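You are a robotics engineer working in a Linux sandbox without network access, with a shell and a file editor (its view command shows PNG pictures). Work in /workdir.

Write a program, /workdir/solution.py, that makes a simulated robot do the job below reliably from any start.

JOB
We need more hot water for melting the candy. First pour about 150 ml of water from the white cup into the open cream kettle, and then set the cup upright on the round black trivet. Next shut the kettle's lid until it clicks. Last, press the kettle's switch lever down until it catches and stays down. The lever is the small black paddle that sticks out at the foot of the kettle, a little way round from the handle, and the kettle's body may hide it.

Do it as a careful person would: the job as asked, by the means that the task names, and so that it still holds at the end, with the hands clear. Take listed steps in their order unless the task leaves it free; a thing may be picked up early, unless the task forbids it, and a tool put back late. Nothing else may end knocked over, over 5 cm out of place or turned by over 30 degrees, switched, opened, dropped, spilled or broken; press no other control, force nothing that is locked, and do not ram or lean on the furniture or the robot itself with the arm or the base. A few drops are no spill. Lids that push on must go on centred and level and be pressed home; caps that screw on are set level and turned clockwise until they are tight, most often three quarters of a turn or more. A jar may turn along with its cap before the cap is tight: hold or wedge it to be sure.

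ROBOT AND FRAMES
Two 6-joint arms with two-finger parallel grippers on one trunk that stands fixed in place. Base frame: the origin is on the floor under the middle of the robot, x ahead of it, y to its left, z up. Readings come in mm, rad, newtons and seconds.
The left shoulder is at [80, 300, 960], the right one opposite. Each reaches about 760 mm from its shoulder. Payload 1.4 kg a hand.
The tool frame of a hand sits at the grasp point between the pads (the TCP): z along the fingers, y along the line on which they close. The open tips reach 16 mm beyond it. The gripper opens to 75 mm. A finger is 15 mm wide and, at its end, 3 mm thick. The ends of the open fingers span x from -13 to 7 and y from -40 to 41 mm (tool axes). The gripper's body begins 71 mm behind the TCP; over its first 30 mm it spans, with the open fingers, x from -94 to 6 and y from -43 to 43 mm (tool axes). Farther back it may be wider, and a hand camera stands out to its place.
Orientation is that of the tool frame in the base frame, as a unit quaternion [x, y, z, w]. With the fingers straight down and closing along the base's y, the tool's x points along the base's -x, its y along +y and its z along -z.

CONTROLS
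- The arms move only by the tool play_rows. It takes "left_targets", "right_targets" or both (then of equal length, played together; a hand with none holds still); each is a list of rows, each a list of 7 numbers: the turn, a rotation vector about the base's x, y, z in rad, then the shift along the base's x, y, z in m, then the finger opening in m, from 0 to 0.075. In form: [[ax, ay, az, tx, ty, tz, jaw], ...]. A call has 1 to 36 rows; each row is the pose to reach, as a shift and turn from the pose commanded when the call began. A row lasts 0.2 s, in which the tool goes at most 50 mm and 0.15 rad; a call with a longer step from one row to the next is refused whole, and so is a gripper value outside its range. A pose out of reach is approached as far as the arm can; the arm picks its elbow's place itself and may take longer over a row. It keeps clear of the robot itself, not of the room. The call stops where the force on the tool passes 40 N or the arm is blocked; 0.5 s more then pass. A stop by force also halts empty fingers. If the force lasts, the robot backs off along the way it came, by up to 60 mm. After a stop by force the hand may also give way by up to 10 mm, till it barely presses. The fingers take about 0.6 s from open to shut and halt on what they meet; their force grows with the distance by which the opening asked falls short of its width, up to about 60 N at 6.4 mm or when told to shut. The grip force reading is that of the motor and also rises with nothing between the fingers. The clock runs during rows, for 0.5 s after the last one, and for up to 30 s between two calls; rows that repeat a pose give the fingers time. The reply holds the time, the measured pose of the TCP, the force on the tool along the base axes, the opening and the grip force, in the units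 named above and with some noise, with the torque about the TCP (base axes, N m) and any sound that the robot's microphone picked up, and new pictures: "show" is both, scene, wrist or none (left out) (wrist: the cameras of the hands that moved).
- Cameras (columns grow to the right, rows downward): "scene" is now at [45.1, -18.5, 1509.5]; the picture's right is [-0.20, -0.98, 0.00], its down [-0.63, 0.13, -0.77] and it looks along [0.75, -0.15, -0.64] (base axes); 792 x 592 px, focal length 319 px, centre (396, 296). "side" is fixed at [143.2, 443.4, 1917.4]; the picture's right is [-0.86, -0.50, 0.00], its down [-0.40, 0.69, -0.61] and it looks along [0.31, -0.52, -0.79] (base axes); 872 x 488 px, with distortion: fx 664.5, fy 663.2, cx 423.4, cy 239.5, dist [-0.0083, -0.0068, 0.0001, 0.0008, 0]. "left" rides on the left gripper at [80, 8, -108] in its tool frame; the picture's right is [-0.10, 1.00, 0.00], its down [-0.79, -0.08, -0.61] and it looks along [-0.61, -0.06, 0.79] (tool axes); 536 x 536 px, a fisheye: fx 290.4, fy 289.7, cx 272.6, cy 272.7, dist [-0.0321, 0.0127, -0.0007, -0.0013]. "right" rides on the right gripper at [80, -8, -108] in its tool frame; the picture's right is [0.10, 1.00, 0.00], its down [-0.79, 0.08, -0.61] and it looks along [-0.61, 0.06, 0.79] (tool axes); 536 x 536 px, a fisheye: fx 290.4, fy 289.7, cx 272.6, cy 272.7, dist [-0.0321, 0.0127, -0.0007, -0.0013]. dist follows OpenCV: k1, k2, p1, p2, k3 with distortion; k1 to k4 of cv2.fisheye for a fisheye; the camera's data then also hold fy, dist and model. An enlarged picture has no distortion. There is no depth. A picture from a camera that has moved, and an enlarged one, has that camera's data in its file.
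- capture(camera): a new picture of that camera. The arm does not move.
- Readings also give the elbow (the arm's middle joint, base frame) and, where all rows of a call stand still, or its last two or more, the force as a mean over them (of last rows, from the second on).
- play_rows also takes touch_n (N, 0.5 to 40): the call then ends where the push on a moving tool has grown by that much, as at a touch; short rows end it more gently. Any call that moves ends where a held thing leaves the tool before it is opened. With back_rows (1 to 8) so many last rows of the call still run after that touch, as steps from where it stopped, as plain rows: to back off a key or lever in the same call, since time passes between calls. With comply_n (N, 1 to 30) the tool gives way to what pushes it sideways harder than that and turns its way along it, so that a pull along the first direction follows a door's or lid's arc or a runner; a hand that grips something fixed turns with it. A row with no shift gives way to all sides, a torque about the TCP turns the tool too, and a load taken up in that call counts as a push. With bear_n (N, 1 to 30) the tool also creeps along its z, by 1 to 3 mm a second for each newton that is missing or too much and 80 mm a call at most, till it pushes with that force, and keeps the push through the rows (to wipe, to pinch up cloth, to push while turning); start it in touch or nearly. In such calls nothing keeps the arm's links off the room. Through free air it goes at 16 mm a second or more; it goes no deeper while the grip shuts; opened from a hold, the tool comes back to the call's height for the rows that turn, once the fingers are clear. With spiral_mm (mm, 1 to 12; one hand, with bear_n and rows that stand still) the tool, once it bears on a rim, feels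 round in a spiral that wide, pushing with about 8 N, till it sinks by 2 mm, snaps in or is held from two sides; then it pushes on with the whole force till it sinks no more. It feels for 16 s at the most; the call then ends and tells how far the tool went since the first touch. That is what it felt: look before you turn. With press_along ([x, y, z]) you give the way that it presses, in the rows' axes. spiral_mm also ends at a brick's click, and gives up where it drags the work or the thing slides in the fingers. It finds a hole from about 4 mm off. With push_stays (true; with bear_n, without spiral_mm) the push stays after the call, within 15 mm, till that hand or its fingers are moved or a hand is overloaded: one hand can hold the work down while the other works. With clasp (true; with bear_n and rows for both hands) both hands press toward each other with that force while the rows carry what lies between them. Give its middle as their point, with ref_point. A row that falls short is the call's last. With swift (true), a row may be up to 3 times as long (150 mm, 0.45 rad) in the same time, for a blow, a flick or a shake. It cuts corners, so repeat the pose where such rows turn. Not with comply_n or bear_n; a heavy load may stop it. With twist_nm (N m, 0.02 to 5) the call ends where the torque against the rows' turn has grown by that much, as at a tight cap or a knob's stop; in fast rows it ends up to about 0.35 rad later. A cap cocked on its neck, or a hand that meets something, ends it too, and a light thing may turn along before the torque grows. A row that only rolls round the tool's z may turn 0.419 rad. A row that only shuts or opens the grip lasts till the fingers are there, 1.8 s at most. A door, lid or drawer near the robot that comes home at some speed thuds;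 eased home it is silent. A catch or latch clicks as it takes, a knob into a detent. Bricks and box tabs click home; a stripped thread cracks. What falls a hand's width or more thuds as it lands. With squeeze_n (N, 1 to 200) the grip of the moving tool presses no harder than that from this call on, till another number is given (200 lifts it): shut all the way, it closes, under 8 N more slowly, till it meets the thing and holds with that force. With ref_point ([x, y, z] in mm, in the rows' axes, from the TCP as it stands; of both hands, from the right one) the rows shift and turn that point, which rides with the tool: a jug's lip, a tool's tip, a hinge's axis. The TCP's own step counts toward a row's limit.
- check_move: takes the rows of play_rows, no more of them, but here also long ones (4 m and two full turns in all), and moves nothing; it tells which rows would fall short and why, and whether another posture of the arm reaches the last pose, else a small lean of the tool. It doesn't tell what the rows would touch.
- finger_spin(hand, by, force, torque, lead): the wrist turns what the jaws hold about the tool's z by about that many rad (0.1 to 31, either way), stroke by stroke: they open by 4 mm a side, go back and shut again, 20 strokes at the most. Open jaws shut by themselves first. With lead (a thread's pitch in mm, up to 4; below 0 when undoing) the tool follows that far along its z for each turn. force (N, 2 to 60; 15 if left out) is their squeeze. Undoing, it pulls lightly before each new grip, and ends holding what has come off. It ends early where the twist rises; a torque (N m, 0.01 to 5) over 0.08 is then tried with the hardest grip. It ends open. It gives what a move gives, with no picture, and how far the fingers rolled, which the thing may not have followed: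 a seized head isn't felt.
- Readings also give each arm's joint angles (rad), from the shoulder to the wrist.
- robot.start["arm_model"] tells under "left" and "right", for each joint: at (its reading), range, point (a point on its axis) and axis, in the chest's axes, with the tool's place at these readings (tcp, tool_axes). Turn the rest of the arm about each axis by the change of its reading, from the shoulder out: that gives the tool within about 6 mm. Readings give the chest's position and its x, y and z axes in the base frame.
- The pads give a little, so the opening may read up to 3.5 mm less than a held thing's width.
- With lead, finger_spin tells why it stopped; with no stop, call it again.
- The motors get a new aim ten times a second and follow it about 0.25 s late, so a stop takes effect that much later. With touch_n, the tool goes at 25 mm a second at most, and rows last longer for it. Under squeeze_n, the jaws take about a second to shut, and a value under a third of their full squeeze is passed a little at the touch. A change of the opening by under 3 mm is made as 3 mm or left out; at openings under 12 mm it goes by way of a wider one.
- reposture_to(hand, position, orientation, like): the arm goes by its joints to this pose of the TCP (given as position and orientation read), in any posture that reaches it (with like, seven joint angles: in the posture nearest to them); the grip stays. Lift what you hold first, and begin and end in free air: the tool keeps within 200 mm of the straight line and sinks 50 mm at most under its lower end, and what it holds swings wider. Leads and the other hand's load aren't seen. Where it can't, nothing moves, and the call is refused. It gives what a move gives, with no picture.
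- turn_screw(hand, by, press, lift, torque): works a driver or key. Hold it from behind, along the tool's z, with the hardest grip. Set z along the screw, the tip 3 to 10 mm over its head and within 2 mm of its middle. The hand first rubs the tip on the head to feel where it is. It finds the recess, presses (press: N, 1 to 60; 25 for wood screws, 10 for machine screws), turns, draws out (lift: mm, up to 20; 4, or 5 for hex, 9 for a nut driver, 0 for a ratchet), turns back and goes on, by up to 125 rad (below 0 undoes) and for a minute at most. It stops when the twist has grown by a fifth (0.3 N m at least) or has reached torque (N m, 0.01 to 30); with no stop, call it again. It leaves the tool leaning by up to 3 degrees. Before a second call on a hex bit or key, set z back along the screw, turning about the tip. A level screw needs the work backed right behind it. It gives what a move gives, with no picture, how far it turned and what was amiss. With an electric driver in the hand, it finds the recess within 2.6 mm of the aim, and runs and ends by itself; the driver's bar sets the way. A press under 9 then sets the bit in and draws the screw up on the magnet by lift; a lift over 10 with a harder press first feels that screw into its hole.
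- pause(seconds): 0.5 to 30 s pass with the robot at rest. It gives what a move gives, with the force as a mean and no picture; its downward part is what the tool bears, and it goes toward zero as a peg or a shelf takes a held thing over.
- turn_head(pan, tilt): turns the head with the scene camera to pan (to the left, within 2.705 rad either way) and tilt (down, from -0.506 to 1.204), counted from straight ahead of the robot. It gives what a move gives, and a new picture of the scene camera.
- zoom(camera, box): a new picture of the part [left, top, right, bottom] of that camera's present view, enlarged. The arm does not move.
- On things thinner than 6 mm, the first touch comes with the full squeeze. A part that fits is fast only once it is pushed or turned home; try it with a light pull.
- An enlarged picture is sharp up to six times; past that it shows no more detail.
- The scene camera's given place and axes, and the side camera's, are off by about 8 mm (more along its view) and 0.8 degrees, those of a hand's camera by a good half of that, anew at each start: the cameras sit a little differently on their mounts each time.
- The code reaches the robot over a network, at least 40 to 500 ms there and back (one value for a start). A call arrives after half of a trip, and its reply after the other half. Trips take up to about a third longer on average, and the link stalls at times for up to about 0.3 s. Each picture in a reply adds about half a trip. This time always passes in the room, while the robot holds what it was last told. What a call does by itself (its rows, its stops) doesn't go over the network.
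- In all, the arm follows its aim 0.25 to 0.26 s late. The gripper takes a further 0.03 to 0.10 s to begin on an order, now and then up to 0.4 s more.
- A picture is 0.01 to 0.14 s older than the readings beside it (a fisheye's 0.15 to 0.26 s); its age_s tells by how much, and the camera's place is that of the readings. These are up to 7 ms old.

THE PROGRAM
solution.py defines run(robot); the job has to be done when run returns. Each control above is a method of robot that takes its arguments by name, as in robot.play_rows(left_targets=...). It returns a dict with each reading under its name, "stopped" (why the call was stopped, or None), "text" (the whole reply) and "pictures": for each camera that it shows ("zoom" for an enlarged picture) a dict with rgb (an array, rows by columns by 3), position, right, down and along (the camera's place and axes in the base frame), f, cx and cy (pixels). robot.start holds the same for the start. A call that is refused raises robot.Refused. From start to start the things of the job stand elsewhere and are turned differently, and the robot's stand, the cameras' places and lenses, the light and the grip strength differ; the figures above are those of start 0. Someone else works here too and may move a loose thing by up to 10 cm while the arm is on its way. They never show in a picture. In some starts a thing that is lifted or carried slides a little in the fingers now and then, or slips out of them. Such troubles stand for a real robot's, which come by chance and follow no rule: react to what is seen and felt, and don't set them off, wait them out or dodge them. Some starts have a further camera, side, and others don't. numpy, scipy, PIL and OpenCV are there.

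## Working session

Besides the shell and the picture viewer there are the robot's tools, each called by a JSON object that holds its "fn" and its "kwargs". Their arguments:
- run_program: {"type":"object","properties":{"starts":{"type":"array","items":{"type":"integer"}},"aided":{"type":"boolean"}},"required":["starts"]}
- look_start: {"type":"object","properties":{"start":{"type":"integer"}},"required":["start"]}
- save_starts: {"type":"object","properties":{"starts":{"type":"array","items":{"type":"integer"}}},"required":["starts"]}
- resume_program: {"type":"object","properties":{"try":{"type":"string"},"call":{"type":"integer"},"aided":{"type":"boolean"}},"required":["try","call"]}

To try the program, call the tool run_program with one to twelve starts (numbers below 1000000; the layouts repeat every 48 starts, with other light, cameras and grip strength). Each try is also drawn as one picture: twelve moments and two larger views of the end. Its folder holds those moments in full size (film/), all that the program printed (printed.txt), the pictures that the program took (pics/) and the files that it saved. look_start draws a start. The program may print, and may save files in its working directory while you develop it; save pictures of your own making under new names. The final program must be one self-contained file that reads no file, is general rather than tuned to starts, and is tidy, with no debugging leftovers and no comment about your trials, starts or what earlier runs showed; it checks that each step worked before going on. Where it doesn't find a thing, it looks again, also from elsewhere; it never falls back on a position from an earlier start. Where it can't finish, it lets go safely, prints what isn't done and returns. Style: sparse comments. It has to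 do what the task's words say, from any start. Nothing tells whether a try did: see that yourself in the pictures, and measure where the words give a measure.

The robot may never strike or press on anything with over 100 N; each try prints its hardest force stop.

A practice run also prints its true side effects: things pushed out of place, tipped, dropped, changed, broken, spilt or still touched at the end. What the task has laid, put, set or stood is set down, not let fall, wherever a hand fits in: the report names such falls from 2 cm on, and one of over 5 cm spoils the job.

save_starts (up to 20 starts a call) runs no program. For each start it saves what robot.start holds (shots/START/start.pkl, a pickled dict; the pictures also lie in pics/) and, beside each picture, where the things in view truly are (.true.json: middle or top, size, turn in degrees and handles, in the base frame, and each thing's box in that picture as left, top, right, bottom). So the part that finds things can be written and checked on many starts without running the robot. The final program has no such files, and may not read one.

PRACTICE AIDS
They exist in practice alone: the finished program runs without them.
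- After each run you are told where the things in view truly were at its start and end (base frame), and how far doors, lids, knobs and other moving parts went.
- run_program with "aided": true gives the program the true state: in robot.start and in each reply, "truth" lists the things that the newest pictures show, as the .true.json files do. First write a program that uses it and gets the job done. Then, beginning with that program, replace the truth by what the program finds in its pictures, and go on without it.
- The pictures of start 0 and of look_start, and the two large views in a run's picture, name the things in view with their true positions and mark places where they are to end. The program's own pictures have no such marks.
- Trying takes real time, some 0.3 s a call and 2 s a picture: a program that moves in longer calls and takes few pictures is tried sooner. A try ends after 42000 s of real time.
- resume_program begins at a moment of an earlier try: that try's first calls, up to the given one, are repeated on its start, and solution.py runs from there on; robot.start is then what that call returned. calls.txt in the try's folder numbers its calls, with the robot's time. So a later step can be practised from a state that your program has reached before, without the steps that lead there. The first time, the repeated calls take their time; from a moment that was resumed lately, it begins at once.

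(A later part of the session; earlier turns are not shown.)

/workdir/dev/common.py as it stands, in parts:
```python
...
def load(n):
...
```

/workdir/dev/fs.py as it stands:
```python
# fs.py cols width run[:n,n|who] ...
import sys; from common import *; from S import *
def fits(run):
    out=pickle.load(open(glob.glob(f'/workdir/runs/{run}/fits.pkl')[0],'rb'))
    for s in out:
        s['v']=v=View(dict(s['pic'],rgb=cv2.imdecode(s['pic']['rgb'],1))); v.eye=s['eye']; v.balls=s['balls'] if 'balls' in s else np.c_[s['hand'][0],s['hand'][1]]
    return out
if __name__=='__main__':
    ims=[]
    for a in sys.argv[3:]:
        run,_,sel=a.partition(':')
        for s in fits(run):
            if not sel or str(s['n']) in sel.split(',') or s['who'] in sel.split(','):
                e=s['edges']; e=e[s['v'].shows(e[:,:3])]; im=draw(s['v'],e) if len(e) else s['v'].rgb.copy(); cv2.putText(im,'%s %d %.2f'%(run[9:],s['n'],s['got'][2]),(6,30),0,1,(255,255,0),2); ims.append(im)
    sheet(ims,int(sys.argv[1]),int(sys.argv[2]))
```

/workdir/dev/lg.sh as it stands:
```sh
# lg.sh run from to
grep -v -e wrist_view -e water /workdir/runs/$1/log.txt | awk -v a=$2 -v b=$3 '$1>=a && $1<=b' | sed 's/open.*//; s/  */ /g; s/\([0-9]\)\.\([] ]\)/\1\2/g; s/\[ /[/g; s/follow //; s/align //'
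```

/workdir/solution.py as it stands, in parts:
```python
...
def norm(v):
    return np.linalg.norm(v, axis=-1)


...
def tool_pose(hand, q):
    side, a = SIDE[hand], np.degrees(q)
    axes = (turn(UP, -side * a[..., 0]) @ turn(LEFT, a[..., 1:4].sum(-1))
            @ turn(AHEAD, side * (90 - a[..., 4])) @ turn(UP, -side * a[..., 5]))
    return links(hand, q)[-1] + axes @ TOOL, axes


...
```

{"fn": "run_program", "kwargs": {"starts": [11,2,5,7,9,14,15,17]}}

```text
start 11: the program ran to its end; ended at 333 s after 97 calls; force stops 0; side effects: none; picture: runs/030_start11/film.png
truly, at the start (base frame, mm): white cup middle [418.0, -78.0, 958.0], turned 91.0 degrees; kettle middle [600.0, 30.0, 1024.0], turned 110.0 degrees; trivet middle [615.0, -278.0, 919.0], turned 1.0 degrees; kettle lid middle [592.0, 50.0, 1182.0], turned to 81.8 degrees (shut 0.0, open 82.0); kettle switch middle [682.0, 85.0, 948.0], turned to 0.0 degrees (shut 0.0, open 14.0); oven temperature dial middle [365.0, 303.0, 816.0], turned to 0.0 degrees (shut 0.0, open 260.0); hob four zone key middle [472.0, 343.0, 916.0], slid to -0.0 (shut 0.0, open 2.0); hob three zone key middle [472.0, 383.0, 916.0], slid to -0.0 (shut 0.0, open 2.0); hob two zone key middle [472.0, 423.0, 916.0], slid to -0.0 (shut 0.0, open 2.0); hob one zone key middle [472.0, 463.0, 916.0], slid to -0.0 (shut 0.0, open 2.0); hob plus key middle [472.0, 523.0, 916.0], slid to -0.0 (shut 0.0, open 2.0); hob minus key middle [472.0, 563.0, 916.0], slid to -0.0 (shut 0.0, open 2.0); hob power key middle [472.0, 603.0, 916.0], slid to -0.0 (shut 0.0, open 2.0); oven mode dial middle [365.0, 643.0, 816.0], turned to -0.0 degrees (shut 0.0, open 270.0); oven door middle [394.0, 473.0, 530.0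], turned to -0.0 degrees (shut 0.0, open 88.0); kettle base middle [611.0, 0.0, 921.0], turned -71.0 degrees
truly, at the end (base frame, mm): white cup middle [616.0, -280.0, 976.0], turned 41.0 degrees; kettle middle [600.0, 29.0, 1024.0], turned 110.0 degrees; trivet middle [615.0, -278.0, 919.0], turned 1.0 degrees; kettle lid middle [609.0, 3.0, 1125.0], turned to -0.0 degrees (shut 0.0, open 82.0); kettle switch middle [682.0, 84.0, 939.0], turned to 14.0 degrees (shut 0.0, open 14.0); hob one zone key middle [472.0, 463.0, 916.0], slid to -0.0 (shut 0.0, open 2.0); hob two zone key middle [472.0, 423.0, 916.0], slid to -0.0 (shut 0.0, open 2.0); hob plus key middle [472.0, 523.0, 916.0], slid to -0.0 (shut 0.0, open 2.0); hob three zone key middle [472.0, 383.0, 916.0], slid to -0.0 (shut 0.0, open 2.0); hob minus key middle [472.0, 563.0, 916.0], slid to -0.0 (shut 0.0, open 2.0); hob four zone key middle [472.0, 343.0, 916.0], slid to -0.0 (shut 0.0, open 2.0); hob power key middle [472.0, 603.0, 916.0], slid to -0.0 (shut 0.0, open 2.0); oven temperature dial middle [365.0, 303.0, 816.0], turned to 0.0 degrees (shut 0.0, open 260.0)
truly, parts that move: kettle lid turns from 0 (shut) to 82 (open) degrees: 81.8 at the start, 0 to 81.8 on the way, -0 at the end; kettle switch turns from 0 (shut) to 14 (open) degrees: 0 at the start, 0 to 14 on the way, 14 at the end; oven temperature dial turns from 0 (shut) to 260 (open) degrees: 0 at the start, 0 to 0 on the way, 0 at the end; hob four zone key slides from 0 (shut) to 2 (open) mm: -0 at the start, -0 to -0 on the way, -0 at the end; hob three zone key slides from 0 (shut) to 2 (open) mm: -0 at the start, -0 to -0 on the way, -0 at the end; hob two zone key slides from 0 (shut) to 2 (open) mm: -0 at the start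, -0 to -0 on the way, -0 at the end; hob one zone key slides from 0 (shut) to 2 (open) mm: -0 at the start, -0 to -0 on the way, -0 at the end; hob plus key slides from 0 (shut) to 2 (open) mm: -0 at the start, -0 to -0 on the way, -0 at the end
Poured about 152 ml.
Done.
r35 194ml o7.9 o7.3/202ml o5.5/65ml o5.5/49ml r:click20N l:click6N lit t333

start 2: the program ran to its end; ended at 274 s after 86 calls; force stops 0; side effects: none; picture: runs/030_start2/film.png
truly, at the start (base frame, mm): white cup middle [529.0, -54.0, 958.0], turned -171.0 degrees; kettle middle [550.0, 180.0, 1024.0], turned 110.0 degrees; trivet middle [514.0, -225.0, 919.0], turned 12.0 degrees; kettle lid middle [542.0, 200.0, 1182.0], turned to 82.0 degrees (shut 0.0, open 82.0); kettle switch middle [633.0, 235.0, 948.0], turned to 0.0 degrees (shut 0.0, open 14.0); hob four zone key middle [422.0, 493.0, 916.0], slid to -0.0 (shut 0.0, open 2.0); oven temperature dial middle [315.0, 453.0, 816.0], turned to -0.0 degrees (shut 0.0, open 260.0); hob three zone key middle [422.0, 533.0, 916.0], slid to -0.0 (shut 0.0, open 2.0); kettle base middle [561.0, 150.0, 921.0], turned -71.0 degrees; hob two zone key middle [422.0, 573.0, 916.0], slid to -0.0 (shut 0.0, open 2.0); hob one zone key middle [422.0, 613.0, 916.0], slid to -0.0 (shut 0.0, open 2.0); hob plus key middle [422.0, 673.0, 916.0], slid to -0.0 (shut 0.0, open 2.0); hob minus key middle [422.0, 713.0, 916.0], slid to -0.0 (shut 0.0, open 2.0)
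truly, at the end (base frame, mm): white cup middle [519.0, -227.0, 976.0], turned 162.0 degrees; kettle middle [550.0, 180.0, 1024.0], turned 110.0 degrees; trivet middle [514.0, -225.0, 919.0], turned 12.0 degrees; kettle lid middle [559.0, 153.0, 1125.0], turned to -0.0 degrees (shut 0.0, open 82.0); kettle switch middle [631.0, 235.0, 939.0], turned to 14.0 degrees (shut 0.0, open 14.0); hob four zone key middle [422.0, 493.0, 916.0], slid to -0.0 (shut 0.0, open 2.0); hob three zone key middle [422.0, 533.0, 916.0], slid to -0.0 (shut 0.0, open 2.0); hob two zone key middle [422.0, 573.0, 916.0], slid to -0.0 (shut 0.0, open 2.0); hob one zone key middle [422.0, 613.0, 916.0], slid to -0.0 (shut 0.0, open 2.0); oven temperature dial middle [315.0, 453.0, 816.0], turned to -0.0 degrees (shut 0.0, open 260.0); hob plus key middle [422.0, 673.0, 916.0], slid to -0.0 (shut 0.0, open 2.0)
truly, parts that move: kettle lid turns from 0 (shut) to 82 (open) degrees: 82 at the start, -0 to 82 on the way, -0 at the end; kettle switch turns from 0 (shut) to 14 (open) degrees: 0 at the start, 0 to 14 on the way, 14 at the end; hob four zone key slides from 0 (shut) to 2 (open) mm: -0 at the start, -0 to -0 on the way, -0 at the end; oven temperature dial turns from 0 (shut) to 260 (open) degrees: -0 at the start, -0 to -0 on the way, -0 at the end; hob three zone key slides from 0 (shut) to 2 (open) mm: -0 at the start, -0 to -0 on the way, -0 at the end; hob two zone key slides from 0 (shut) to 2 (open) mm: -0 at the start, -0 to -0 on the way, -0 at the end; hob one zone key slides from 0 (shut) to 2 (open) mm: -0 at the start, -0 to -0 on the way, -0 at the end; hob plus key slides from 0 (shut) to 2 (open) mm: -0 at the start, -0 to -0 on the way, -0 at the end
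Poured about 147 ml.
Done.
r35 192ml o7.4 o7.4/198ml o7.2/52ml l:click14N l:click6N lit t273

start 5: the program ran to its end; ended at 337 s after 100 calls; force stops 0; side effects: none; picture: runs/030_start5/film.png
truly, at the start (base frame, mm): white cup middle [403.0, -141.0, 958.0], turned 89.0 degrees; kettle middle [550.0, 80.0, 1024.0], turned 110.0 degrees; trivet middle [460.0, -335.0, 919.0], turned 60.0 degrees; kettle lid middle [542.0, 100.0, 1182.0], turned to 82.0 degrees (shut 0.0, open 82.0); kettle switch middle [633.0, 135.0, 948.0], turned to 0.0 degrees (shut 0.0, open 14.0); hob four zone key middle [422.0, 393.0, 916.0], slid to -0.0 (shut 0.0, open 2.0); hob three zone key middle [422.0, 433.0, 916.0], slid to -0.0 (shut 0.0, open 2.0); oven temperature dial middle [315.0, 353.0, 816.0], turned to 0.0 degrees (shut 0.0, open 260.0); hob two zone key middle [422.0, 473.0, 916.0], slid to -0.0 (shut 0.0, open 2.0); hob one zone key middle [422.0, 513.0, 916.0], slid to -0.0 (shut 0.0, open 2.0); hob plus key middle [422.0, 573.0, 916.0], slid to -0.0 (shut 0.0, open 2.0); hob minus key middle [422.0, 613.0, 916.0], slid to -0.0 (shut 0.0, open 2.0); kettle base middle [561.0, 50.0, 921.0], turned -71.0 degrees; hob power key middle [422.0, 653.0, 916.0], slid to -0.0 (shut 0.0, open 2.0); oven mode dial middle [315.0, 693.0, 816.0], turned to -0.0 degrees (shut 0.0, open 270.0)
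truly, at the end (base frame, mm): white cup middle [473.0, -340.0, 976.0], turned 43.0 degrees; kettle middle [550.0, 80.0, 1024.0], turned 110.0 degrees; trivet middle [460.0, -335.0, 919.0], turned 60.0 degrees; kettle lid middle [559.0, 53.0, 1125.0], turned to -0.0 degrees (shut 0.0, open 82.0); kettle switch middle [632.0, 134.0, 939.0], turned to 14.0 degrees (shut 0.0, open 14.0); hob two zone key middle [422.0, 473.0, 916.0], slid to -0.0 (shut 0.0, open 2.0); hob one zone key middle [422.0, 513.0, 916.0], slid to -0.0 (shut 0.0, open 2.0); hob three zone key middle [422.0, 433.0, 916.0], slid to -0.0 (shut 0.0, open 2.0); hob plus key middle [422.0, 573.0, 916.0], slid to -0.0 (shut 0.0, open 2.0); hob four zone key middle [422.0, 393.0, 916.0], slid to -0.0 (shut 0.0, open 2.0); oven temperature dial middle [315.0, 353.0, 816.0], turned to 0.0 degrees (shut 0.0, open 260.0)
truly, parts that move: kettle lid turns from 0 (shut) to 82 (open) degrees: 82 at the start, -0 to 82 on the way, -0 at the end; kettle switch turns from 0 (shut) to 14 (open) degrees: 0 at the start, 0 to 14 on the way, 14 at the end; hob four zone key slides from 0 (shut) to 2 (open) mm: -0 at the start, -0 to -0 on the way, -0 at the end; hob three zone key slides from 0 (shut) to 2 (open) mm: -0 at the start, -0 to -0 on the way, -0 at the end; oven temperature dial turns from 0 (shut) to 260 (open) degrees: 0 at the start, 0 to 0 on the way, 0 at the end; hob two zone key slides from 0 (shut) to 2 (open) mm: -0 at the start, -0 to -0 on the way, -0 at the end; hob one zone key slides from 0 (shut) to 2 (open) mm: -0 at the start, -0 to -0 on the way, -0 at the end; hob plus key slides from 0 (shut) to 2 (open) mm: -0 at the start, -0 to -0 on the way, -0 at the end
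Poured about 153 ml.
Setback: the hand brushed the kettle
Done.
r35 187ml o8.4 o8.2/197ml o7.9/44ml err13@53 STOP@76 r:click24N err27@79 err22@80 l:click10N lit t336

start 7: the program ran to its end; ended at 312 s after 93 calls; force stops 0; side effects: none; picture: runs/030_start7/film.png
truly, at the start (base frame, mm): white cup middle [391.0, -144.0, 958.0], turned 91.0 degrees; kettle middle [550.0, 80.0, 1024.0], turned 110.0 degrees; trivet middle [576.0, -228.0, 919.0], turned 10.0 degrees; kettle lid middle [542.0, 100.0, 1182.0], turned to 81.8 degrees (shut 0.0, open 82.0); kettle switch middle [632.0, 135.0, 948.0], turned to 0.0 degrees (shut 0.0, open 14.0); hob four zone key middle [422.0, 393.0, 916.0], slid to -0.0 (shut 0.0, open 2.0); hob three zone key middle [422.0, 433.0, 916.0], slid to -0.0 (shut 0.0, open 2.0); oven temperature dial middle [315.0, 353.0, 816.0], turned to 0.0 degrees (shut 0.0, open 260.0); hob two zone key middle [422.0, 473.0, 916.0], slid to -0.0 (shut 0.0, open 2.0); hob one zone key middle [422.0, 513.0, 916.0], slid to -0.0 (shut 0.0, open 2.0); hob plus key middle [422.0, 573.0, 916.0], slid to -0.0 (shut 0.0, open 2.0); hob minus key middle [422.0, 613.0, 916.0], slid to -0.0 (shut 0.0, open 2.0); kettle base middle [561.0, 50.0, 921.0], turned -71.0 degrees; hob power key middle [422.0, 653.0, 916.0], slid to -0.0 (shut 0.0, open 2.0); oven mode dial middle [315.0, 693.0, 816.0], turned to 0.0 degrees (shut 0.0, open 270.0)
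truly, at the end (base frame, mm): white cup middle [584.0, -228.0, 976.0], turned 66.0 degrees; kettle middle [550.0, 80.0, 1024.0], turned 110.0 degrees; trivet middle [576.0, -228.0, 919.0], turned 10.0 degrees; kettle lid middle [559.0, 53.0, 1125.0], turned to -0.0 degrees (shut 0.0, open 82.0); kettle switch middle [632.0, 134.0, 939.0], turned to 14.0 degrees (shut 0.0, open 14.0); hob two zone key middle [422.0, 473.0, 916.0], slid to -0.0 (shut 0.0, open 2.0); hob one zone key middle [422.0, 513.0, 916.0], slid to -0.0 (shut 0.0, open 2.0); hob three zone key middle [422.0, 433.0, 916.0], slid to -0.0 (shut 0.0, open 2.0); hob four zone key middle [422.0, 393.0, 916.0], slid to -0.0 (shut 0.0, open 2.0); hob plus key middle [422.0, 573.0, 916.0], slid to -0.0 (shut 0.0, open 2.0); hob minus key middle [422.0, 613.0, 916.0], slid to -0.0 (shut 0.0, open 2.0); oven temperature dial middle [315.0, 353.0, 816.0], turned to 0.0 degrees (shut 0.0, open 260.0); hob power key middle [422.0, 653.0, 916.0], slid to -0.0 (shut 0.0, open 2.0)
truly, parts that move: kettle lid turns from 0 (shut) to 82 (open) degrees: 81.8 at the start, 0 to 81.8 on the way, -0 at the end; kettle switch turns from 0 (shut) to 14 (open) degrees: 0 at the start, 0 to 14 on the way, 14 at the end; hob four zone key slides from 0 (shut) to 2 (open) mm: -0 at the start, -0 to -0 on the way, -0 at the end; hob three zone key slides from 0 (shut) to 2 (open) mm: -0 at the start, -0 to -0 on the way, -0 at the end; oven temperature dial turns from 0 (shut) to 260 (open) degrees: 0 at the start, 0 to 0 on the way, 0 at the end; hob two zone key slides from 0 (shut) to 2 (open) mm: -0 at the start, -0 to -0 on the way, -0 at the end; hob one zone key slides from 0 (shut) to 2 (open) mm: -0 at the start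, -0 to -0 on the way, -0 at the end; hob plus key slides from 0 (shut) to 2 (open) mm: -0 at the start, -0 to -0 on the way, -0 at the end
Poured about 152 ml.
Done.
r35 193ml o7.9 o7.9/202ml o7.6/63ml o7.6/50ml l:click14N l:click10N lit t311

start 9: the program ran to its end; ended at 263 s after 89 calls; force stops 0; side effects: none; picture: runs/030_start9/film.png
truly, at the start (base frame, mm): white cup middle [379.0, -131.0, 958.0], turned -79.0 degrees; kettle middle [550.0, 80.0, 1024.0], turned 110.0 degrees; trivet middle [550.0, -307.0, 919.0], turned 80.0 degrees; kettle lid middle [542.0, 100.0, 1182.0], turned to 82.0 degrees (shut 0.0, open 82.0); kettle switch middle [633.0, 135.0, 948.0], turned to 0.0 degrees (shut 0.0, open 14.0); hob four zone key middle [422.0, 393.0, 916.0], slid to -0.0 (shut 0.0, open 2.0); hob three zone key middle [422.0, 433.0, 916.0], slid to -0.0 (shut 0.0, open 2.0); oven temperature dial middle [315.0, 353.0, 816.0], turned to -0.0 degrees (shut 0.0, open 260.0); hob two zone key middle [422.0, 473.0, 916.0], slid to -0.0 (shut 0.0, open 2.0); hob one zone key middle [422.0, 513.0, 916.0], slid to -0.0 (shut 0.0, open 2.0); hob plus key middle [422.0, 573.0, 916.0], slid to -0.0 (shut 0.0, open 2.0); hob minus key middle [422.0, 613.0, 916.0], slid to -0.0 (shut 0.0, open 2.0); kettle base middle [561.0, 50.0, 921.0], turned -71.0 degrees; hob power key middle [422.0, 653.0, 916.0], slid to -0.0 (shut 0.0, open 2.0); oven mode dial middle [315.0, 693.0, 816.0], turned to -0.0 degrees (shut 0.0, open 270.0)
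truly, at the end (base frame, mm): white cup middle [558.0, -309.0, 976.0], turned -111.0 degrees; kettle middle [550.0, 80.0, 1024.0], turned 109.0 degrees; trivet middle [550.0, -307.0, 919.0], turned 80.0 degrees; kettle lid middle [559.0, 53.0, 1125.0], turned to -0.0 degrees (shut 0.0, open 82.0); kettle switch middle [632.0, 134.0, 939.0], turned to 14.0 degrees (shut 0.0, open 14.0); hob two zone key middle [422.0, 473.0, 916.0], slid to -0.0 (shut 0.0, open 2.0); hob one zone key middle [422.0, 513.0, 916.0], slid to -0.0 (shut 0.0, open 2.0); hob three zone key middle [422.0, 433.0, 916.0], slid to -0.0 (shut 0.0, open 2.0); hob four zone key middle [422.0, 393.0, 916.0], slid to -0.0 (shut 0.0, open 2.0); hob plus key middle [422.0, 573.0, 916.0], slid to -0.0 (shut 0.0, open 2.0); hob minus key middle [422.0, 613.0, 916.0], slid to -0.0 (shut 0.0, open 2.0); oven temperature dial middle [315.0, 353.0, 816.0], turned to -0.0 degrees (shut 0.0, open 260.0); hob power key middle [422.0, 653.0, 916.0], slid to -0.0 (shut 0.0, open 2.0); oven mode dial middle [315.0, 693.0, 816.0], turned to -0.0 degrees (shut 0.0, open 270.0)
truly, parts that move: kettle lid turns from 0 (shut) to 82 (open) degrees: 82 at the start, -0 to 82 on the way, -0 at the end; kettle switch turns from 0 (shut) to 14 (open) degrees: 0 at the start, 0 to 14 on the way, 14 at the end; hob four zone key slides from 0 (shut) to 2 (open) mm: -0 at the start, -0 to -0 on the way, -0 at the end; hob three zone key slides from 0 (shut) to 2 (open) mm: -0 at the start, -0 to -0 on the way, -0 at the end; oven temperature dial turns from 0 (shut) to 260 (open) degrees: -0 at the start, -0 to -0 on the way, -0 at the end; hob two zone key slides from 0 (shut) to 2 (open) mm: -0 at the start, -0 to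 -0 on the way, -0 at the end; hob one zone key slides from 0 (shut) to 2 (open) mm: -0 at the start, -0 to -0 on the way, -0 at the end; hob plus key slides from 0 (shut) to 2 (open) mm: -0 at the start, -0 to -0 on the way, -0 at the end
Poured about 150 ml.
Done.
r35 191ml o8.2 o8.2/199ml err13@23 o7.9/49ml l:click18N l:click10N lit t262

start 14: the program ran to its end; ended at 315 s after 91 calls; force stops 0; side effects: none; picture: runs/030_start14/film.png
truly, at the start (base frame, mm): white cup middle [422.0, -158.0, 958.0], turned 84.0 degrees; kettle middle [600.0, 30.0, 1024.0], turned 110.0 degrees; trivet middle [502.0, -348.0, 919.0], turned -87.0 degrees; kettle lid middle [592.0, 50.0, 1182.0], turned to 82.0 degrees (shut 0.0, open 82.0); kettle switch middle [683.0, 85.0, 948.0], turned to 0.0 degrees (shut 0.0, open 14.0); oven temperature dial middle [365.0, 303.0, 816.0], turned to 0.0 degrees (shut 0.0, open 260.0); hob four zone key middle [472.0, 343.0, 916.0], slid to -0.0 (shut 0.0, open 2.0); hob one zone key middle [472.0, 463.0, 916.0], slid to -0.0 (shut 0.0, open 2.0); hob plus key middle [472.0, 523.0, 916.0], slid to -0.0 (shut 0.0, open 2.0); hob minus key middle [472.0, 563.0, 916.0], slid to -0.0 (shut 0.0, open 2.0); hob power key middle [472.0, 603.0, 916.0], slid to -0.0 (shut 0.0, open 2.0); oven mode dial middle [365.0, 643.0, 816.0], turned to -0.0 degrees (shut 0.0, open 270.0); oven door middle [394.0, 473.0, 530.0], turned to -0.0 degrees (shut 0.0, open 88.0); kettle base middle [611.0, 0.0, 921.0], turned -71.0 degrees; kitchen unit cupboard door middle [427.0, -105.0, 515.0], turned to 0.0 degrees (shut 0.0, open 94.0)
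truly, at the end (base frame, mm): white cup middle [509.0, -349.0, 976.0], turned 56.0 degrees; kettle middle [600.0, 30.0, 1024.0], turned 110.0 degrees; trivet middle [502.0, -348.0, 919.0], turned -87.0 degrees; kettle lid middle [609.0, 3.0, 1125.0], turned to -0.0 degrees (shut 0.0, open 82.0); kettle switch middle [682.0, 84.0, 939.0], turned to 14.0 degrees (shut 0.0, open 14.0); hob one zone key middle [472.0, 463.0, 916.0], slid to -0.0 (shut 0.0, open 2.0); hob plus key middle [472.0, 523.0, 916.0], slid to -0.0 (shut 0.0, open 2.0); hob two zone key middle [472.0, 423.0, 916.0], slid to -0.0 (shut 0.0, open 2.0); hob minus key middle [472.0, 563.0, 916.0], slid to -0.0 (shut 0.0, open 2.0); hob three zone key middle [472.0, 383.0, 916.0], slid to -0.0 (shut 0.0, open 2.0); hob power key middle [472.0, 603.0, 916.0], slid to -0.0 (shut 0.0, open 2.0); hob four zone key middle [472.0, 343.0, 916.0], slid to -0.0 (shut 0.0, open 2.0); oven mode dial middle [365.0, 643.0, 816.0], turned to -0.0 degrees (shut 0.0, open 270.0); oven temperature dial middle [365.0, 303.0, 816.0], turned to 0.0 degrees (shut 0.0, open 260.0)
truly, parts that move: kettle lid turns from 0 (shut) to 82 (open) degrees: 82 at the start, -0 to 82 on the way, -0 at the end; kettle switch turns from 0 (shut) to 14 (open) degrees: 0 at the start, 0 to 14 on the way, 14 at the end; oven temperature dial turns from 0 (shut) to 260 (open) degrees: 0 at the start, 0 to 0 on the way, 0 at the end; hob four zone key slides from 0 (shut) to 2 (open) mm: -0 at the start, -0 to -0 on the way, -0 at the end; hob one zone key slides from 0 (shut) to 2 (open) mm: -0 at the start, -0 to -0 on the way, -0 at the end; hob plus key slides from 0 (shut) to 2 (open) mm: -0 at the start, -0 to -0 on the way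, -0 at the end; hob minus key slides from 0 (shut) to 2 (open) mm: -0 at the start, -0 to -0 on the way, -0 at the end; hob power key slides from 0 (shut) to 2 (open) mm: -0 at the start, -0 to -0 on the way, -0 at the end
Poured about 143 ml.
Done.
r35 194ml o9.2 o9.2/200ml o8.9/57ml r:click20N l:click6N lit t314

start 15: the program ran to its end; ended at 328 s after 113 calls; force stops 0; side effects: none; picture: runs/030_start15/film.png
truly, at the start (base frame, mm): white cup middle [427.0, -19.0, 958.0], turned -75.0 degrees; kettle middle [600.0, 180.0, 1024.0], turned 110.0 degrees; trivet middle [472.0, -222.0, 919.0], turned -154.0 degrees; kettle lid middle [592.0, 200.0, 1182.0], turned to 82.0 degrees (shut 0.0, open 82.0); kettle switch middle [683.0, 235.0, 948.0], turned to 0.0 degrees (shut 0.0, open 14.0); oven temperature dial middle [365.0, 453.0, 816.0], turned to -0.0 degrees (shut 0.0, open 260.0); hob four zone key middle [472.0, 493.0, 916.0], slid to -0.0 (shut 0.0, open 2.0); hob three zone key middle [472.0, 533.0, 916.0], slid to -0.0 (shut 0.0, open 2.0); hob two zone key middle [472.0, 573.0, 916.0], slid to -0.0 (shut 0.0, open 2.0); kettle base middle [611.0, 150.0, 921.0], turned -71.0 degrees; hob one zone key middle [472.0, 613.0, 916.0], slid to -0.0 (shut 0.0, open 2.0); hob plus key middle [472.0, 673.0, 916.0], slid to -0.0 (shut 0.0, open 2.0)
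truly, at the end (base frame, mm): white cup middle [481.0, -223.0, 976.0], turned -118.0 degrees; kettle middle [600.0, 180.0, 1024.0], turned 110.0 degrees; trivet middle [472.0, -222.0, 919.0], turned -154.0 degrees; kettle lid middle [609.0, 153.0, 1125.0], turned to -0.0 degrees (shut 0.0, open 82.0); kettle switch middle [682.0, 234.0, 939.0], turned to 14.0 degrees (shut 0.0, open 14.0); hob four zone key middle [472.0, 493.0, 916.0], slid to -0.0 (shut 0.0, open 2.0); hob three zone key middle [472.0, 533.0, 916.0], slid to -0.0 (shut 0.0, open 2.0); oven temperature dial middle [365.0, 453.0, 816.0], turned to -0.0 degrees (shut 0.0, open 260.0); hob two zone key middle [472.0, 573.0, 916.0], slid to -0.0 (shut 0.0, open 2.0); hob one zone key middle [472.0, 613.0, 916.0], slid to -0.0 (shut 0.0, open 2.0); hob plus key middle [472.0, 673.0, 916.0], slid to -0.0 (shut 0.0, open 2.0); hob minus key middle [472.0, 713.0, 916.0], slid to -0.0 (shut 0.0, open 2.0)
truly, parts that move: kettle lid turns from 0 (shut) to 82 (open) degrees: 82 at the start, -0 to 82 on the way, -0 at the end; kettle switch turns from 0 (shut) to 14 (open) degrees: 0 at the start, 0 to 14 on the way, 14 at the end; oven temperature dial turns from 0 (shut) to 260 (open) degrees: -0 at the start, -0 to -0 on the way, -0 at the end; hob four zone key slides from 0 (shut) to 2 (open) mm: -0 at the start, -0 to -0 on the way, -0 at the end; hob three zone key slides from 0 (shut) to 2 (open) mm: -0 at the start, -0 to -0 on the way, -0 at the end; hob two zone key slides from 0 (shut) to 2 (open) mm: -0 at the start, -0 to -0 on the way, -0 at the end; hob one zone key slides from 0 (shut) to 2 (open) mm: -0 at the start, -0 to -0 on the way, -0 at the end; hob plus key slides from 0 (shut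) to 2 (open) mm: -0 at the start, -0 to -0 on the way, -0 at the end
Poured about 141 ml.
Done.
l35 191ml o9.2 o9.2/199ml o8.7/58ml r35 53ml o7.3 l:click14N l:click6N lit t327

start 17: the program ran to its end; ended at 281 s after 90 calls; force stops 0; side effects: none; picture: runs/030_start17/film.png
truly, at the start (base frame, mm): white cup middle [455.0, -39.0, 958.0], turned 148.0 degrees; kettle middle [550.0, 180.0, 1024.0], turned 110.0 degrees; trivet middle [480.0, -237.0, 919.0], turned 69.0 degrees; kettle lid middle [542.0, 200.0, 1182.0], turned to 82.0 degrees (shut 0.0, open 82.0); kettle switch middle [633.0, 235.0, 948.0], turned to 0.0 degrees (shut 0.0, open 14.0); hob four zone key middle [422.0, 493.0, 916.0], slid to -0.0 (shut 0.0, open 2.0); oven temperature dial middle [315.0, 453.0, 816.0], turned to 0.0 degrees (shut 0.0, open 260.0); hob three zone key middle [422.0, 533.0, 916.0], slid to -0.0 (shut 0.0, open 2.0); kettle base middle [561.0, 150.0, 921.0], turned -71.0 degrees; hob two zone key middle [422.0, 573.0, 916.0], slid to -0.0 (shut 0.0, open 2.0); hob one zone key middle [422.0, 613.0, 916.0], slid to -0.0 (shut 0.0, open 2.0); hob plus key middle [422.0, 673.0, 916.0], slid to -0.0 (shut 0.0, open 2.0); hob minus key middle [422.0, 713.0, 916.0], slid to -0.0 (shut 0.0, open 2.0)
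truly, at the end (base frame, mm): white cup middle [488.0, -237.0, 976.0], turned 125.0 degrees; kettle middle [550.0, 180.0, 1024.0], turned 110.0 degrees; trivet middle [480.0, -237.0, 919.0], turned 69.0 degrees; kettle lid middle [559.0, 153.0, 1125.0], turned to -0.0 degrees (shut 0.0, open 82.0); kettle switch middle [632.0, 234.0, 939.0], turned to 14.0 degrees (shut 0.0, open 14.0); hob four zone key middle [422.0, 493.0, 916.0], slid to -0.0 (shut 0.0, open 2.0); hob three zone key middle [422.0, 533.0, 916.0], slid to -0.0 (shut 0.0, open 2.0); hob two zone key middle [422.0, 573.0, 916.0], slid to -0.0 (shut 0.0, open 2.0); oven temperature dial middle [315.0, 453.0, 816.0], turned to 0.0 degrees (shut 0.0, open 260.0); hob one zone key middle [422.0, 613.0, 916.0], slid to -0.0 (shut 0.0, open 2.0); oven mode dial middle [315.0, 793.0, 816.0], turned to -0.0 degrees (shut 0.0, open 270.0)
truly, parts that move: kettle lid turns from 0 (shut) to 82 (open) degrees: 82 at the start, 0 to 82 on the way, -0 at the end; kettle switch turns from 0 (shut) to 14 (open) degrees: 0 at the start, 0 to 14 on the way, 14 at the end; hob four zone key slides from 0 (shut) to 2 (open) mm: -0 at the start, -0 to -0 on the way, -0 at the end; oven temperature dial turns from 0 (shut) to 260 (open) degrees: 0 at the start, 0 to 0 on the way, 0 at the end; hob three zone key slides from 0 (shut) to 2 (open) mm: -0 at the start, -0 to -0 on the way, -0 at the end; hob two zone key slides from 0 (shut) to 2 (open) mm: -0 at the start, -0 to -0 on the way, -0 at the end; hob one zone key slides from 0 (shut) to 2 (open) mm: -0 at the start, -0 to -0 on the way, -0 at the end; hob plus key slides from 0 (shut) to 2 (open) mm: -0 at the start, -0 to -0 on the way, -0 at the end
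Poured about 146 ml.
Done.
r30 195ml o10.5 o10.5/202ml o10.1/56ml l:click20N l:click6N lit t281
```

```bash
cd /workdir/dev; sh lg.sh 030_start5 48 100; grep -h -o "o[0-9.]*/1[0-9][0-9]ml\|o[0-9.]*/2[0-9][0-9]ml" ../runs/02*/printed.txt | sed 's/.*\///' | sort | uniq -c | tr '\n' ' '
```

```text
 48 kettle_from 0.86 [570 53 909] d [29 3 -1] tilt 0.0>1.3 yaw 108 
 48 press plan left 30 [-27 25 -0]
 49 left creep [551 42 1225] err [2 -0 -1] F [0 0 0] [-5 3 -5] o 60.0
 50 left creep [560 41 1216] err [0 1 2] F [0 0 0] [-1 -1 0] o 60.0
 51 left creep [572 39 1201] err [1 -0 -0] F [0 0 0] [-5 3 -5] o 60.0
 52 kettle_from 0.86 [577 54 909] d [7 0 -0] tilt 1.3>2.2 yaw 107 
 52 press plan left 26 [-25 25 -0]
 53 left creep [575 40 1172] err [3 0 -13] F [0 0 0] [5 -3 4] o 60.0
 54 left withdraw [539 42 1230] err [2 -2 -9] F [0 0 0] [-0 0 -2] o 60.0
 55 left travel [253 481 1074] err [-0 1 1] F [0 0 0] [2 1 2] o 60.0
 56 find_kettle 0.88 [543 51 909] d [1 0 -1] tilt 0.0>0.0 yaw 107 
 56 press plan left 16 [-29 28 -0]
 56 press plan right 36 [35 22 1]
 57 right travel [538 33 1235] err [0 0 1] F [0 0 0] [0 -0 2] o 60.0
 58 kettle_from 0.93 [559 78 923] d [17 28 13] tilt 0.0>3.8 yaw 109 
 58 press plan right 60 [36 18 1]
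 59 right creep [544 39 1226] err [-1 1 -1] F [0 0 0] [-6 -4 -6] o 60.0
 60 right creep [553 43 1221] err [0 -0 2] F [0 0 0] [4 3 5] o 60.0
 61 right creep [562 48 1211] err [1 -1 0] F [0 0 0] [-10 -6 -8] o 60.0
 62 kettle_from 0.95 [562 72 922] d [3 -6 -1] tilt 3.8>3.2 yaw 109 
 62 press plan right 58 [35 18 1]
 63 right creep [566 48 1186] err [2 0 -9] F [0 0 0] [-9 -6 -8] o 60.0
 64 right creep [567 48 1176] err [1 -0 -5] F [0 0 0] [-0 1 1] o 60.0
 65 kettle_from 0.84 [566 75 922] d [4 3 1] tilt 3.2>5.4 yaw 109 
 66 right shut_lid [564 43 1159] err [1 -0 5] F [0 0 0] [4 5 3] o 60.0
 67 right shut_lid [563 43 1158] err [-0 -0 4] F [0 0 2] [4 3 4] o 60.0
 69 right press [563 43 1155] err [0 -1 -4] F [0 0 8] [-5 -3 1] o 21.9
 70 right press [562 44 1151] err [-1 0 -7] F [-1 -1 12] [-2 -2 9] o 21.9
 71 right press [561 44 1151] err [-1 1 -8] F [-1 -1 14] [-4 -2 7] o 21.9
 72 right press [562 45 1150] err [-1 1 -9] F [-2 -1 16] [-2 -2 11] o 21.9
 73 right press [561 45 1147] err [-1 1 -11] F [-2 -1 18] [-2 -0 14] o 21.9
 74 right press [561 46 1144] err [-2 2 -14] F [-2 -2 20] [-0 -1 18] o 21.9
 75 right press [561 46 1142] err [-2 2 -16] F [-3 -2 22] [-5 -3 16] o 21.9
 76 !! stopped in row 5 (right hand): the arm was blocked; the commanded pose is now the measured one heard: click
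 76 right press [563 45 1156] err [0 2 -3] F [-3 -2 24] [-12 -7 -7] o 21.9
 77 right press [562 46 1156] err [-0 2 -3] F [0 0 1] [-7 -6 -4] o 21.9
 78 !! None right hand out of reach, approached as far as the arm can: row 1 (row 1: the arm can't take that pose from this posture; short by 0.0 mm and 0.087 rad)
 79 right withdraw [534 31 1209] err [-3 -2 -27] F [0 0 0] [4 3 2] o 59.8
 80 right travel [248 -479 1051] err [-5 1 -22] F [0 0 0] [2 -2 2] o 59.8
 81 find_kettle 0.85 [544 51 908] d [2 0 -2] tilt 0.0>0.0 yaw 108 
 81 press plan left 12 [-43 38 -6]
 81 press plan left 35 [-77 6 -76]
 81 press plan right 466 [23 18 -47]
 81 press plan right 696 [64 11 60]
 82 left travel [658 202 1020] err [4 3 -0] F [0 0 0] [-8 0 -2] o 75.0
 83 kettle_from 0.91 [559 50 905] d [18 -1 -5] tilt 0.0>1.9 yaw 105 
 83 press plan left 18 [-42 36 -6]
 84 left creep [666 195 1011] err [3 4 2] F [0 0 0] [-16 0 -5] o 75.0
 85 left creep [669 182 1001] err [2 3 3] F [0 0 0] [2 1 1] o 75.0
 86 kettle_from 0.87 [561 48 906] d [1 -1 0] tilt 1.9>2.1 yaw 103 
 86 press plan left 23 [-44 35 -6]
 87 left creep [669 176 993] err [1 4 1] F [0 0 0] [-8 0 -2] o 75.0
 88 left creep [668 166 985] err [2 4 3] F [0 0 0] [-8 1 -2] o 75.0
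 89 kettle_from 0.87 [561 46 906] d [0 -2 1] tilt 2.1>2.5 yaw 102 
 90 left creep [670 163 968] err [3 4 -4] F [0 0 0] [-1 1 1] o 75.0
 91 left creep [674 162 958] err [6 3 1] F [0 0 0] [9 0 2] o 75.0
 92 left press [675 164 956] err [1 2 -2] F [0 0 3] [-3 0 2] o 75.0
 93 left press [676 165 955] err [1 3 -3] F [0 0 6] [-5 0 3] o 75.0
 94 !! None heard: click
 94 left press [674 166 943] err [0 4 -15] F [0 0 10] [1 -1 8] o 75.0
 95 left press [675 165 953] err [1 4 -5] F [0 0 1] [5 -0 0] o 75.0
 96 left switch_on [669 161 981] err [1 3 -1] F [0 0 0] [-3 1 -1] o 75.0
 98 left withdraw [662 204 1018] err [4 3 -2] F [0 0 0] [8 -2 3] o 75.0
 99 left travel [254 484 1074] err [1 4 1] F [0 0 0] [2 2 3] o 75.0
100 right travel [256 -481 1069] err [2 -1 -4] F [0 0 0] [-2 1 -3] o 59.8
      2 192ml       2 195ml       2 196ml       2 197ml       2 198ml       5 199ml       6 200ml       8 201ml       2 202ml       1 203ml       3 204ml       1 205ml 
```

```bash
cd /workdir; grep -l "bear_n" runs/*/solution.py src/*.py | head; grep -h "blocked" runs/*/printed.txt runs/*/log.txt | cut -c1-220 | head -20; cat src/x5.py; cd dev; cat > t8.py <<'E'
from fs import *
M=pickle.load(open('/workdir/runs/030_start5/moves.pkl','rb'))
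np.set_printoptions(precision=3)
for h,who,aim,q,drag,give,r in M:
    if who=='press' and h=='right':
        p0,A0=tool_pose(h,aim); p1,A1=tool_pose(h,q)
        print(aim-q, q, '%.0f mm %.3f rad'%(norm(p0-p1),Rotation.from_matrix(A0@A1.T).magnitude()),r)
for run in sorted(glob.glob('/workdir/runs/0[23]*/moves.pkl')):
    M=pickle.load(open(run,'rb')); best=None
    for h,who,aim,q,drag,give,r in M:
        if who=='press':
            p0,A0=tool_pose(h,aim); p1,A1=tool_pose(h,q); x=(round(norm(p0-p1)),round(Rotation.from_matrix(A0@A1.T).magnitude(),2),round(abs(aim-q).max(),2))
            best=max(best or x,x)
    if best: print(run.split('/')[-2][1:],*best,end='; ')
E
python3 t8.py
```

```text
!! stopped in row 4 (left hand): the arm was blocked (hand on something outside); the commanded pose is now the measured one 21
press26 30.6 err [-112.4   45.4 -219.8] F [0.2, 0.1, 2.4] lid 2.9 sw 0.0 [ 3. -1.  0.] 110.0 the left forearm leant on something, up to 25 N stops so far: 1 stopped in row 4 (left hand): the arm was blocked (hand on some
!! stopped in row 5 (left hand): the arm was blocked; the commanded pose is now the measured one 52
!! stopped in row 5 (left hand): the arm was blocked; the commanded pose is now the measured one 52
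!! stopped in row 5 (left hand): the arm was blocked; the commanded pose is now the measured one 49
 73 !! stopped in row 2 (left hand): the arm was blocked (forearm on something outside); the commanded pose is now the measured one
 89 !! stopped in row 4 (left hand): the arm was blocked (forearm on something outside); the commanded pose is now the measured one
 76 !! stopped in row 5 (right hand): the arm was blocked; the commanded pose is now the measured one heard: click

def _run(robot):
    robot.start.update(robot.capture(camera='scene'))
    job=Job(robot)
    for a in job.rig.arms.values(): a.adrift=True; a.follow([REST+0.05],rest=2); a.settle()
    job.scene.kettle=None
    job.tried=[('left',-FING)]*2
    print(job.attempt(job.switch_on))
[ 0.001  0.046  0.046  0.172  0.011 -0.001] [0.59  0.532 0.952 0.392 1.543 0.019] 84 mm 0.264 rad True
[ 0.002  0.076  0.06   0.239  0.014 -0.009] [0.591 0.535 0.953 0.398 1.541 0.023] 119 mm 0.375 rad True
[ 0.002  0.091  0.063  0.268  0.015 -0.013] [0.592 0.535 0.953 0.401 1.54  0.023] 134 mm 0.423 rad True
[ 0.003  0.101  0.084  0.297  0.015 -0.015] [0.592 0.541 0.943 0.41  1.54  0.024] 153 mm 0.482 rad True
[ 0.003  0.116  0.092  0.334  0.017 -0.016] [0.592 0.542 0.948 0.41  1.539 0.026] 171 mm 0.543 rad True
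[ 0.002  0.128  0.106  0.363  0.019 -0.021] [0.593 0.546 0.944 0.419 1.538 0.03 ] 187 mm 0.596 rad True
[ 0.003  0.145  0.108  0.408  0.022 -0.026] [0.591 0.545 0.954 0.411 1.535 0.035] 204 mm 0.661 rad True
[0. 0. 0. 0. 0. 0.] [0.587 0.525 0.973 0.362 1.53  0.051] 0 mm 0.000 rad False
[ 0.005 -0.015  0.025  0.004  0.015 -0.039] [0.59  0.548 0.917 0.416 1.538 0.05 ] 6 mm 0.043 rad True
20_start0 122 0.4 0.23; 20_start1 111 0.38 0.22; 20_start10 141 0.46 0.26; 20_start27 171 0.49 0.28; 20_start8 198 0.63 0.39; 23_start10 136 0.45 0.27; 23_start15 127 0.4 0.23; 24_start1 124 0.43 0.27; 24_start10 131 0.43 0.24; 24_start13 125 0.41 0.26; 24_start27 137 0.4 0.26; 25_start10 175 0.46 0.26; 26_start10 36 0.1 0.04; 27_start10 27 0.07 0.06; 28_start27 85 0.25 0.16; 29_start12 121 0.4 0.25; 29_start16 125 0.43 0.27; 29_start3 121 0.4 0.24; 29_start4 172 0.56 0.34; 29_start6 122 0.43 0.27; 30_start11 199 0.62 0.37; 30_start14 194 0.61 0.37; 30_start15 127 0.41 0.25; 30_start17 149 0.52 0.3; 30_start2 108 0.37 0.23; 30_start5 204 0.66 0.41; 30_start7 117 0.39 0.24; 30_start9 151 0.51 0.32; 
```

```bash
cd /workdir; for f in $(grep -l "was blocked;" runs/*/printed.txt); do echo $f; grep -B4 -A2 "was blocked;" $f | cut -c1-200; done; cat src/x4.py | cut -c1-200 | head -70
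```

```text
runs/016_start0/printed.txt
press10 103.1 [-1.   0.6 -4.2] o 22.3 2.1 0.0 [0. 0. 0.]
press14 104.7 [-0.9  0.3 -7.5] o 22.3 1.0 0.0 [0. 0. 0.]
press18 106.4 [ -1.3   0.1 -10.4] o 22.1 -0.0 0.0 [0. 0. 0.] heard: click
press22 108.2 [ -1.6   0.2 -14.4] o 22.1 -0.0 0.0 [0. 0. 0.]
!! stopped in row 5 (left hand): the arm was blocked; the commanded pose is now the measured one 52
press26 110.6 [ 2.2 -1.9 -2.3] o 22.1 -0.0 0.0 [1. 0. 1.]
up 119.2  o 60.1 -0.0 0.0 [0. 0. 0.]
runs/016_start12/printed.txt
press10 96.1 [-0.3  2.3 -4.8] o 22.9 1.9 0.0 [0. 0. 0.]
press14 97.5 [-0.6  1.5 -6.9] o 22.9 1.5 0.0 [0. 0. 0.]
press18 99.0 [ -0.8   2.2 -11.7] o 22.9 -0.0 0.0 [0. 0. 0.] heard: click
press22 100.7 [ -1.1   2.6 -13.9] o 22.9 -0.0 0.0 [0. 0. 0.]
!! stopped in row 5 (left hand): the arm was blocked; the commanded pose is now the measured one 52
press26 102.9 [ 3.5  0.9 -3.8] o 22.9 -0.0 0.0 [0. 0. 0.]
up 111.4  o 59.9 -0.0 0.0 [0. 0. 0.]
runs/018_start29/printed.txt
slant 20.0 89
lift  o 7.2 tilt 7 [46. 40. 20.]
set [3.1 0.1 8.3] o 3.4 tilt 9 [48. 37. 28.]
!! stopped in row 5 (left hand): the arm was blocked; the commanded pose is now the measured one 49
press22 [ 1.6 -0.5 -1.7] o 21.3 0.3 0.0 [0. 0. 0.] heard: click
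on [ 5.3  1.1 11.6] o 74.9 -0.0 0.4 [0. 0. 0.]
REST=np.array([-0.75,-0.3,1.75,1.15,np.pi/2,0])
def run(robot):
    g=Rig(robot); arms={h:Arm(g,h) for h in SIDE}; arm=arms['right']; h='right'; shots=[]
    sc=Scene(); K=g.truth['kettle']['centre']; sc.kettle=k=Kettle([K[0]+11,K[1]-30,910],110); eye=np.array(g.cams['scene']['position'])
    T=lambda n,z:np.array([*g.truth[n]['centre'][:2],z])
    sc.cup=T('white cup',1005); sc.trivet=T('trivet',928)
    def shot(tag,cam='scene',X=None,half=0):
        p=g.call('capture',camera=cam)['pictures'][cam] if X is None else g.zoom(cam,X,half)
        shots.append((tag,dict(p,rgb=cv2.imencode('.png',p['rgb'])[1]),dict(g.truth),arm.pose,(hold.origin,hold.axes) if hold else None))
    def say(tag,want=None):
        a,A=arm.pose; r=g.state; t=g.truth['white cup']
        ex=[l for l in r['text'].split('\n') if 'heard' in l or 'leant' in l]
        if tag in('lift','set','on') or 'press' in tag: print(tag,'' if want is None else a-tool_pose(arm.hand,want)[0],'o',arm.opening,*(('tilt',t['tilt'],np.round((np.array(t['centre'])-a)@A)) if ar
    hold=None
    for a in arms.values():
        p,R=a.pose
        a.follow(([joints_for(a.hand,p+[-35,0,115],tool_axes(0.,70.))[0]] if p[2]<950 else [])+[REST])
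    shot('all'); shot('kettle',X=k.foot+UP*150,half=190); shot('cup',X=sc.cup-UP*30,half=70)
    for sl in(35.,30.,25.,20.):
        hold=Hold(sl,1); P=Pour(sc,h,hold.drooped(),46,71,eye)
        if P.cost<70: break
    print('slant',sl,int(P.cost))
    for i in range(3):
        c=sc.cup; _,C=plan_stand(sc,h,hold,c); at=lambda d:hold.joints(h,c+d,C)[0]
        arm.follow(sc.route(h,arm.q,at(UP*90),50),jaw=50,rest=1); shot('above','right'); sc.cup=T('white cup',1005)
        if norm(sc.cup-c)<5: break
        print('cup moved',sc.cup-c)
    arm.follow([at(UP*30)]); arm.follow([at(UP*0)],speed=50); arm.grip(0,6); say('shut')
    sc.cup=None; arm.force_at=hold.origin-hold.axes[:,2]*55
    arm.follow([at(UP*35)],force=-4.7*UP,lead=4,speed=50); say('lift'); shot('lift','right')
    if arm.opening<3: pickle.dump(shots,open('shots.pkl','wb')); return
    nominal=hold; hold=P.hold
    q0=P.joints(P.knots[0])[0]; arm.follow(sc.route(h,arm.q,q0,8,hold),speed=100,spin=15); say('show',q0); shot('show',X=hold.cup_pose(*arm.pose)[0]-UP*30,half=100)
    def update():
        a,A=arm.pose; rim,ax=hold.cup_pose(a,A); t=g.truth['white cup']
        ax2=turn(np.cross(UP,ax[:,2]),t['tilt']-tilt_of(ax))@ax; rim2=np.array(t['centre'])+47.5*ax2[:,2]
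        0 and print('   upd',rim2-rim,'%.1f'%(t['tilt']-tilt_of(ax))); hold.axes=A.T@ax2; hold.origin=A.T@(rim2-a)
    update(); last=P.knots[0]
    for th,W in((38,4.7),(66+int(K[1]+c[0])%7,3.3),(55,3.2),(45,3.2),(30,3.2)):
        qs=P.joints(np.linspace(last,th,5)); arm.follow(qs[1:],spin=16 if th>last else 18,speed=60,force=-W*UP,rest=8 if th>60 else 0); last=th
        say('t%d'%th,qs[-1]); shot('t%d'%th,X=hold.cup_pose(*arm.pose)[0]-UP*20,half=90); update()
    c=T('trivet',928+95); hold.origin,hold.axes=nominal.drooped().origin,nominal.drooped().axes
    w,C=plan_stand(sc,h,hold,c)
    arm.follow(sc.route(h,arm.q,at(UP*35),8,hold),speed=100,spin=18); say('over %.0f'%w); shot('over',X=c-UP*70,half=170)
    c2=T('trivet',928+95)
    if norm(c2-c)>5: print('trivet moved',c2-c); c=c2
    arm.follow([at(UP*15)],speed=60); arm.follow([at(UP*-4)],speed=25,free=False); say('low',at(0)); arm.follow([at(UP*-4)],force=0*UP,lead=5,free=False); say('set',at(0))
    arm.grip(14,4); arm.grip(40,3); say('open',at(0)); arm.follow([at(UP*50)],speed=60); sc.cup=c
    arm.follow(sc.route(h,arm.q,REST,40)); shot('placed',X=c-UP*30,half=90)
    arm=arms['left']; h='left'
    _,_,qs=plan_sweep(sc,h); arm.follow(sc.route(h,arm.q,qs[0]),jaw=0); arm.follow(qs,speed=50,free=False); say('swept'); k.lid=3.
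    knob=k.on_lid([-74,0,9],3.); w,_,_,tip,x=plan_press(sc,h,knob,60.,0,[20,-5],1); tip=tip+[3,0,-6]; at=lambda d:pointing(h,knob+d,x,tip)[0]; arm.force_at=tip
    hv=plan_hover(sc,h,knob,60,tip,x,50); arm.follow(sc.route(h,arm.q,at(hv),60),jaw=60,rest=1); shot('knob','left'); arm.follow([at(UP*20),at(UP*0)],speed=40); arm.follow([at(UP*0)],force=UP*2.5,lead
    arm.grip(0,5); say('grip',at(0)); q=arm.q
    for F in(8,12,14,16,18,20,22,24):
        ok=arm.follow([q],force=UP*F,lead=3,free=False); ('click' in g.state['text']) and say('press%d'%F,q)
        if not ok or 'click' in g.state['text'] or norm(arm.pose[0]-tool_pose(h,q)[0])>30: break
    arm.follow([q],force=UP*2,lead=5,free=False); arm.grip(60); arm.follow([at(UP*20),at(hv)],force=UP*0,speed=60); say('up'); k.lid=0.
    paddle=k.at(heading(-60.)*116+[0,0,42]); w,_,_,tip,x=plan_press(sc,h,paddle,75.,-1,[35,5,-8],115); arm.force_at=tip; at=lambda d:pointing(h,paddle+d,x,tip)[0]
    arm.follow(sc.route(h,arm.q,REST,60)); shot('lid',X=k.foot+UP*150,half=190); q=at(plan_hover(sc,h,paddle,75,tip,x,70)); arm.follow(sc.route(h,arm.q,q,75),jaw=75,rest=1); shot('lever90','left')
    q=at(UP*35); arm.follow([q],speed=60,rest=1); shot('lever35','left')
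    q=at(UP*3); arm.follow([q],speed=25,free=False); say('on',q); shot('leveron','left')
    for F in(3,6,10,14,18,22,26):
        arm.follow([q],force=UP*F,lead=3,free=False); ('click' in g.state['text']) and say('press%d'%F,q)
        if 'click' in g.state['text'] or arm.pose[0][2]<tool_pose(h,q)[0][2]-30: break
    arm.follow([q],force=UP*0,lead=4,free=False)
    q=at(UP*35); arm.follow([q],speed=40); say('over',q); shot('leverdone','left')
    pickle.dump(shots,open('shots.pkl','wb'))
```

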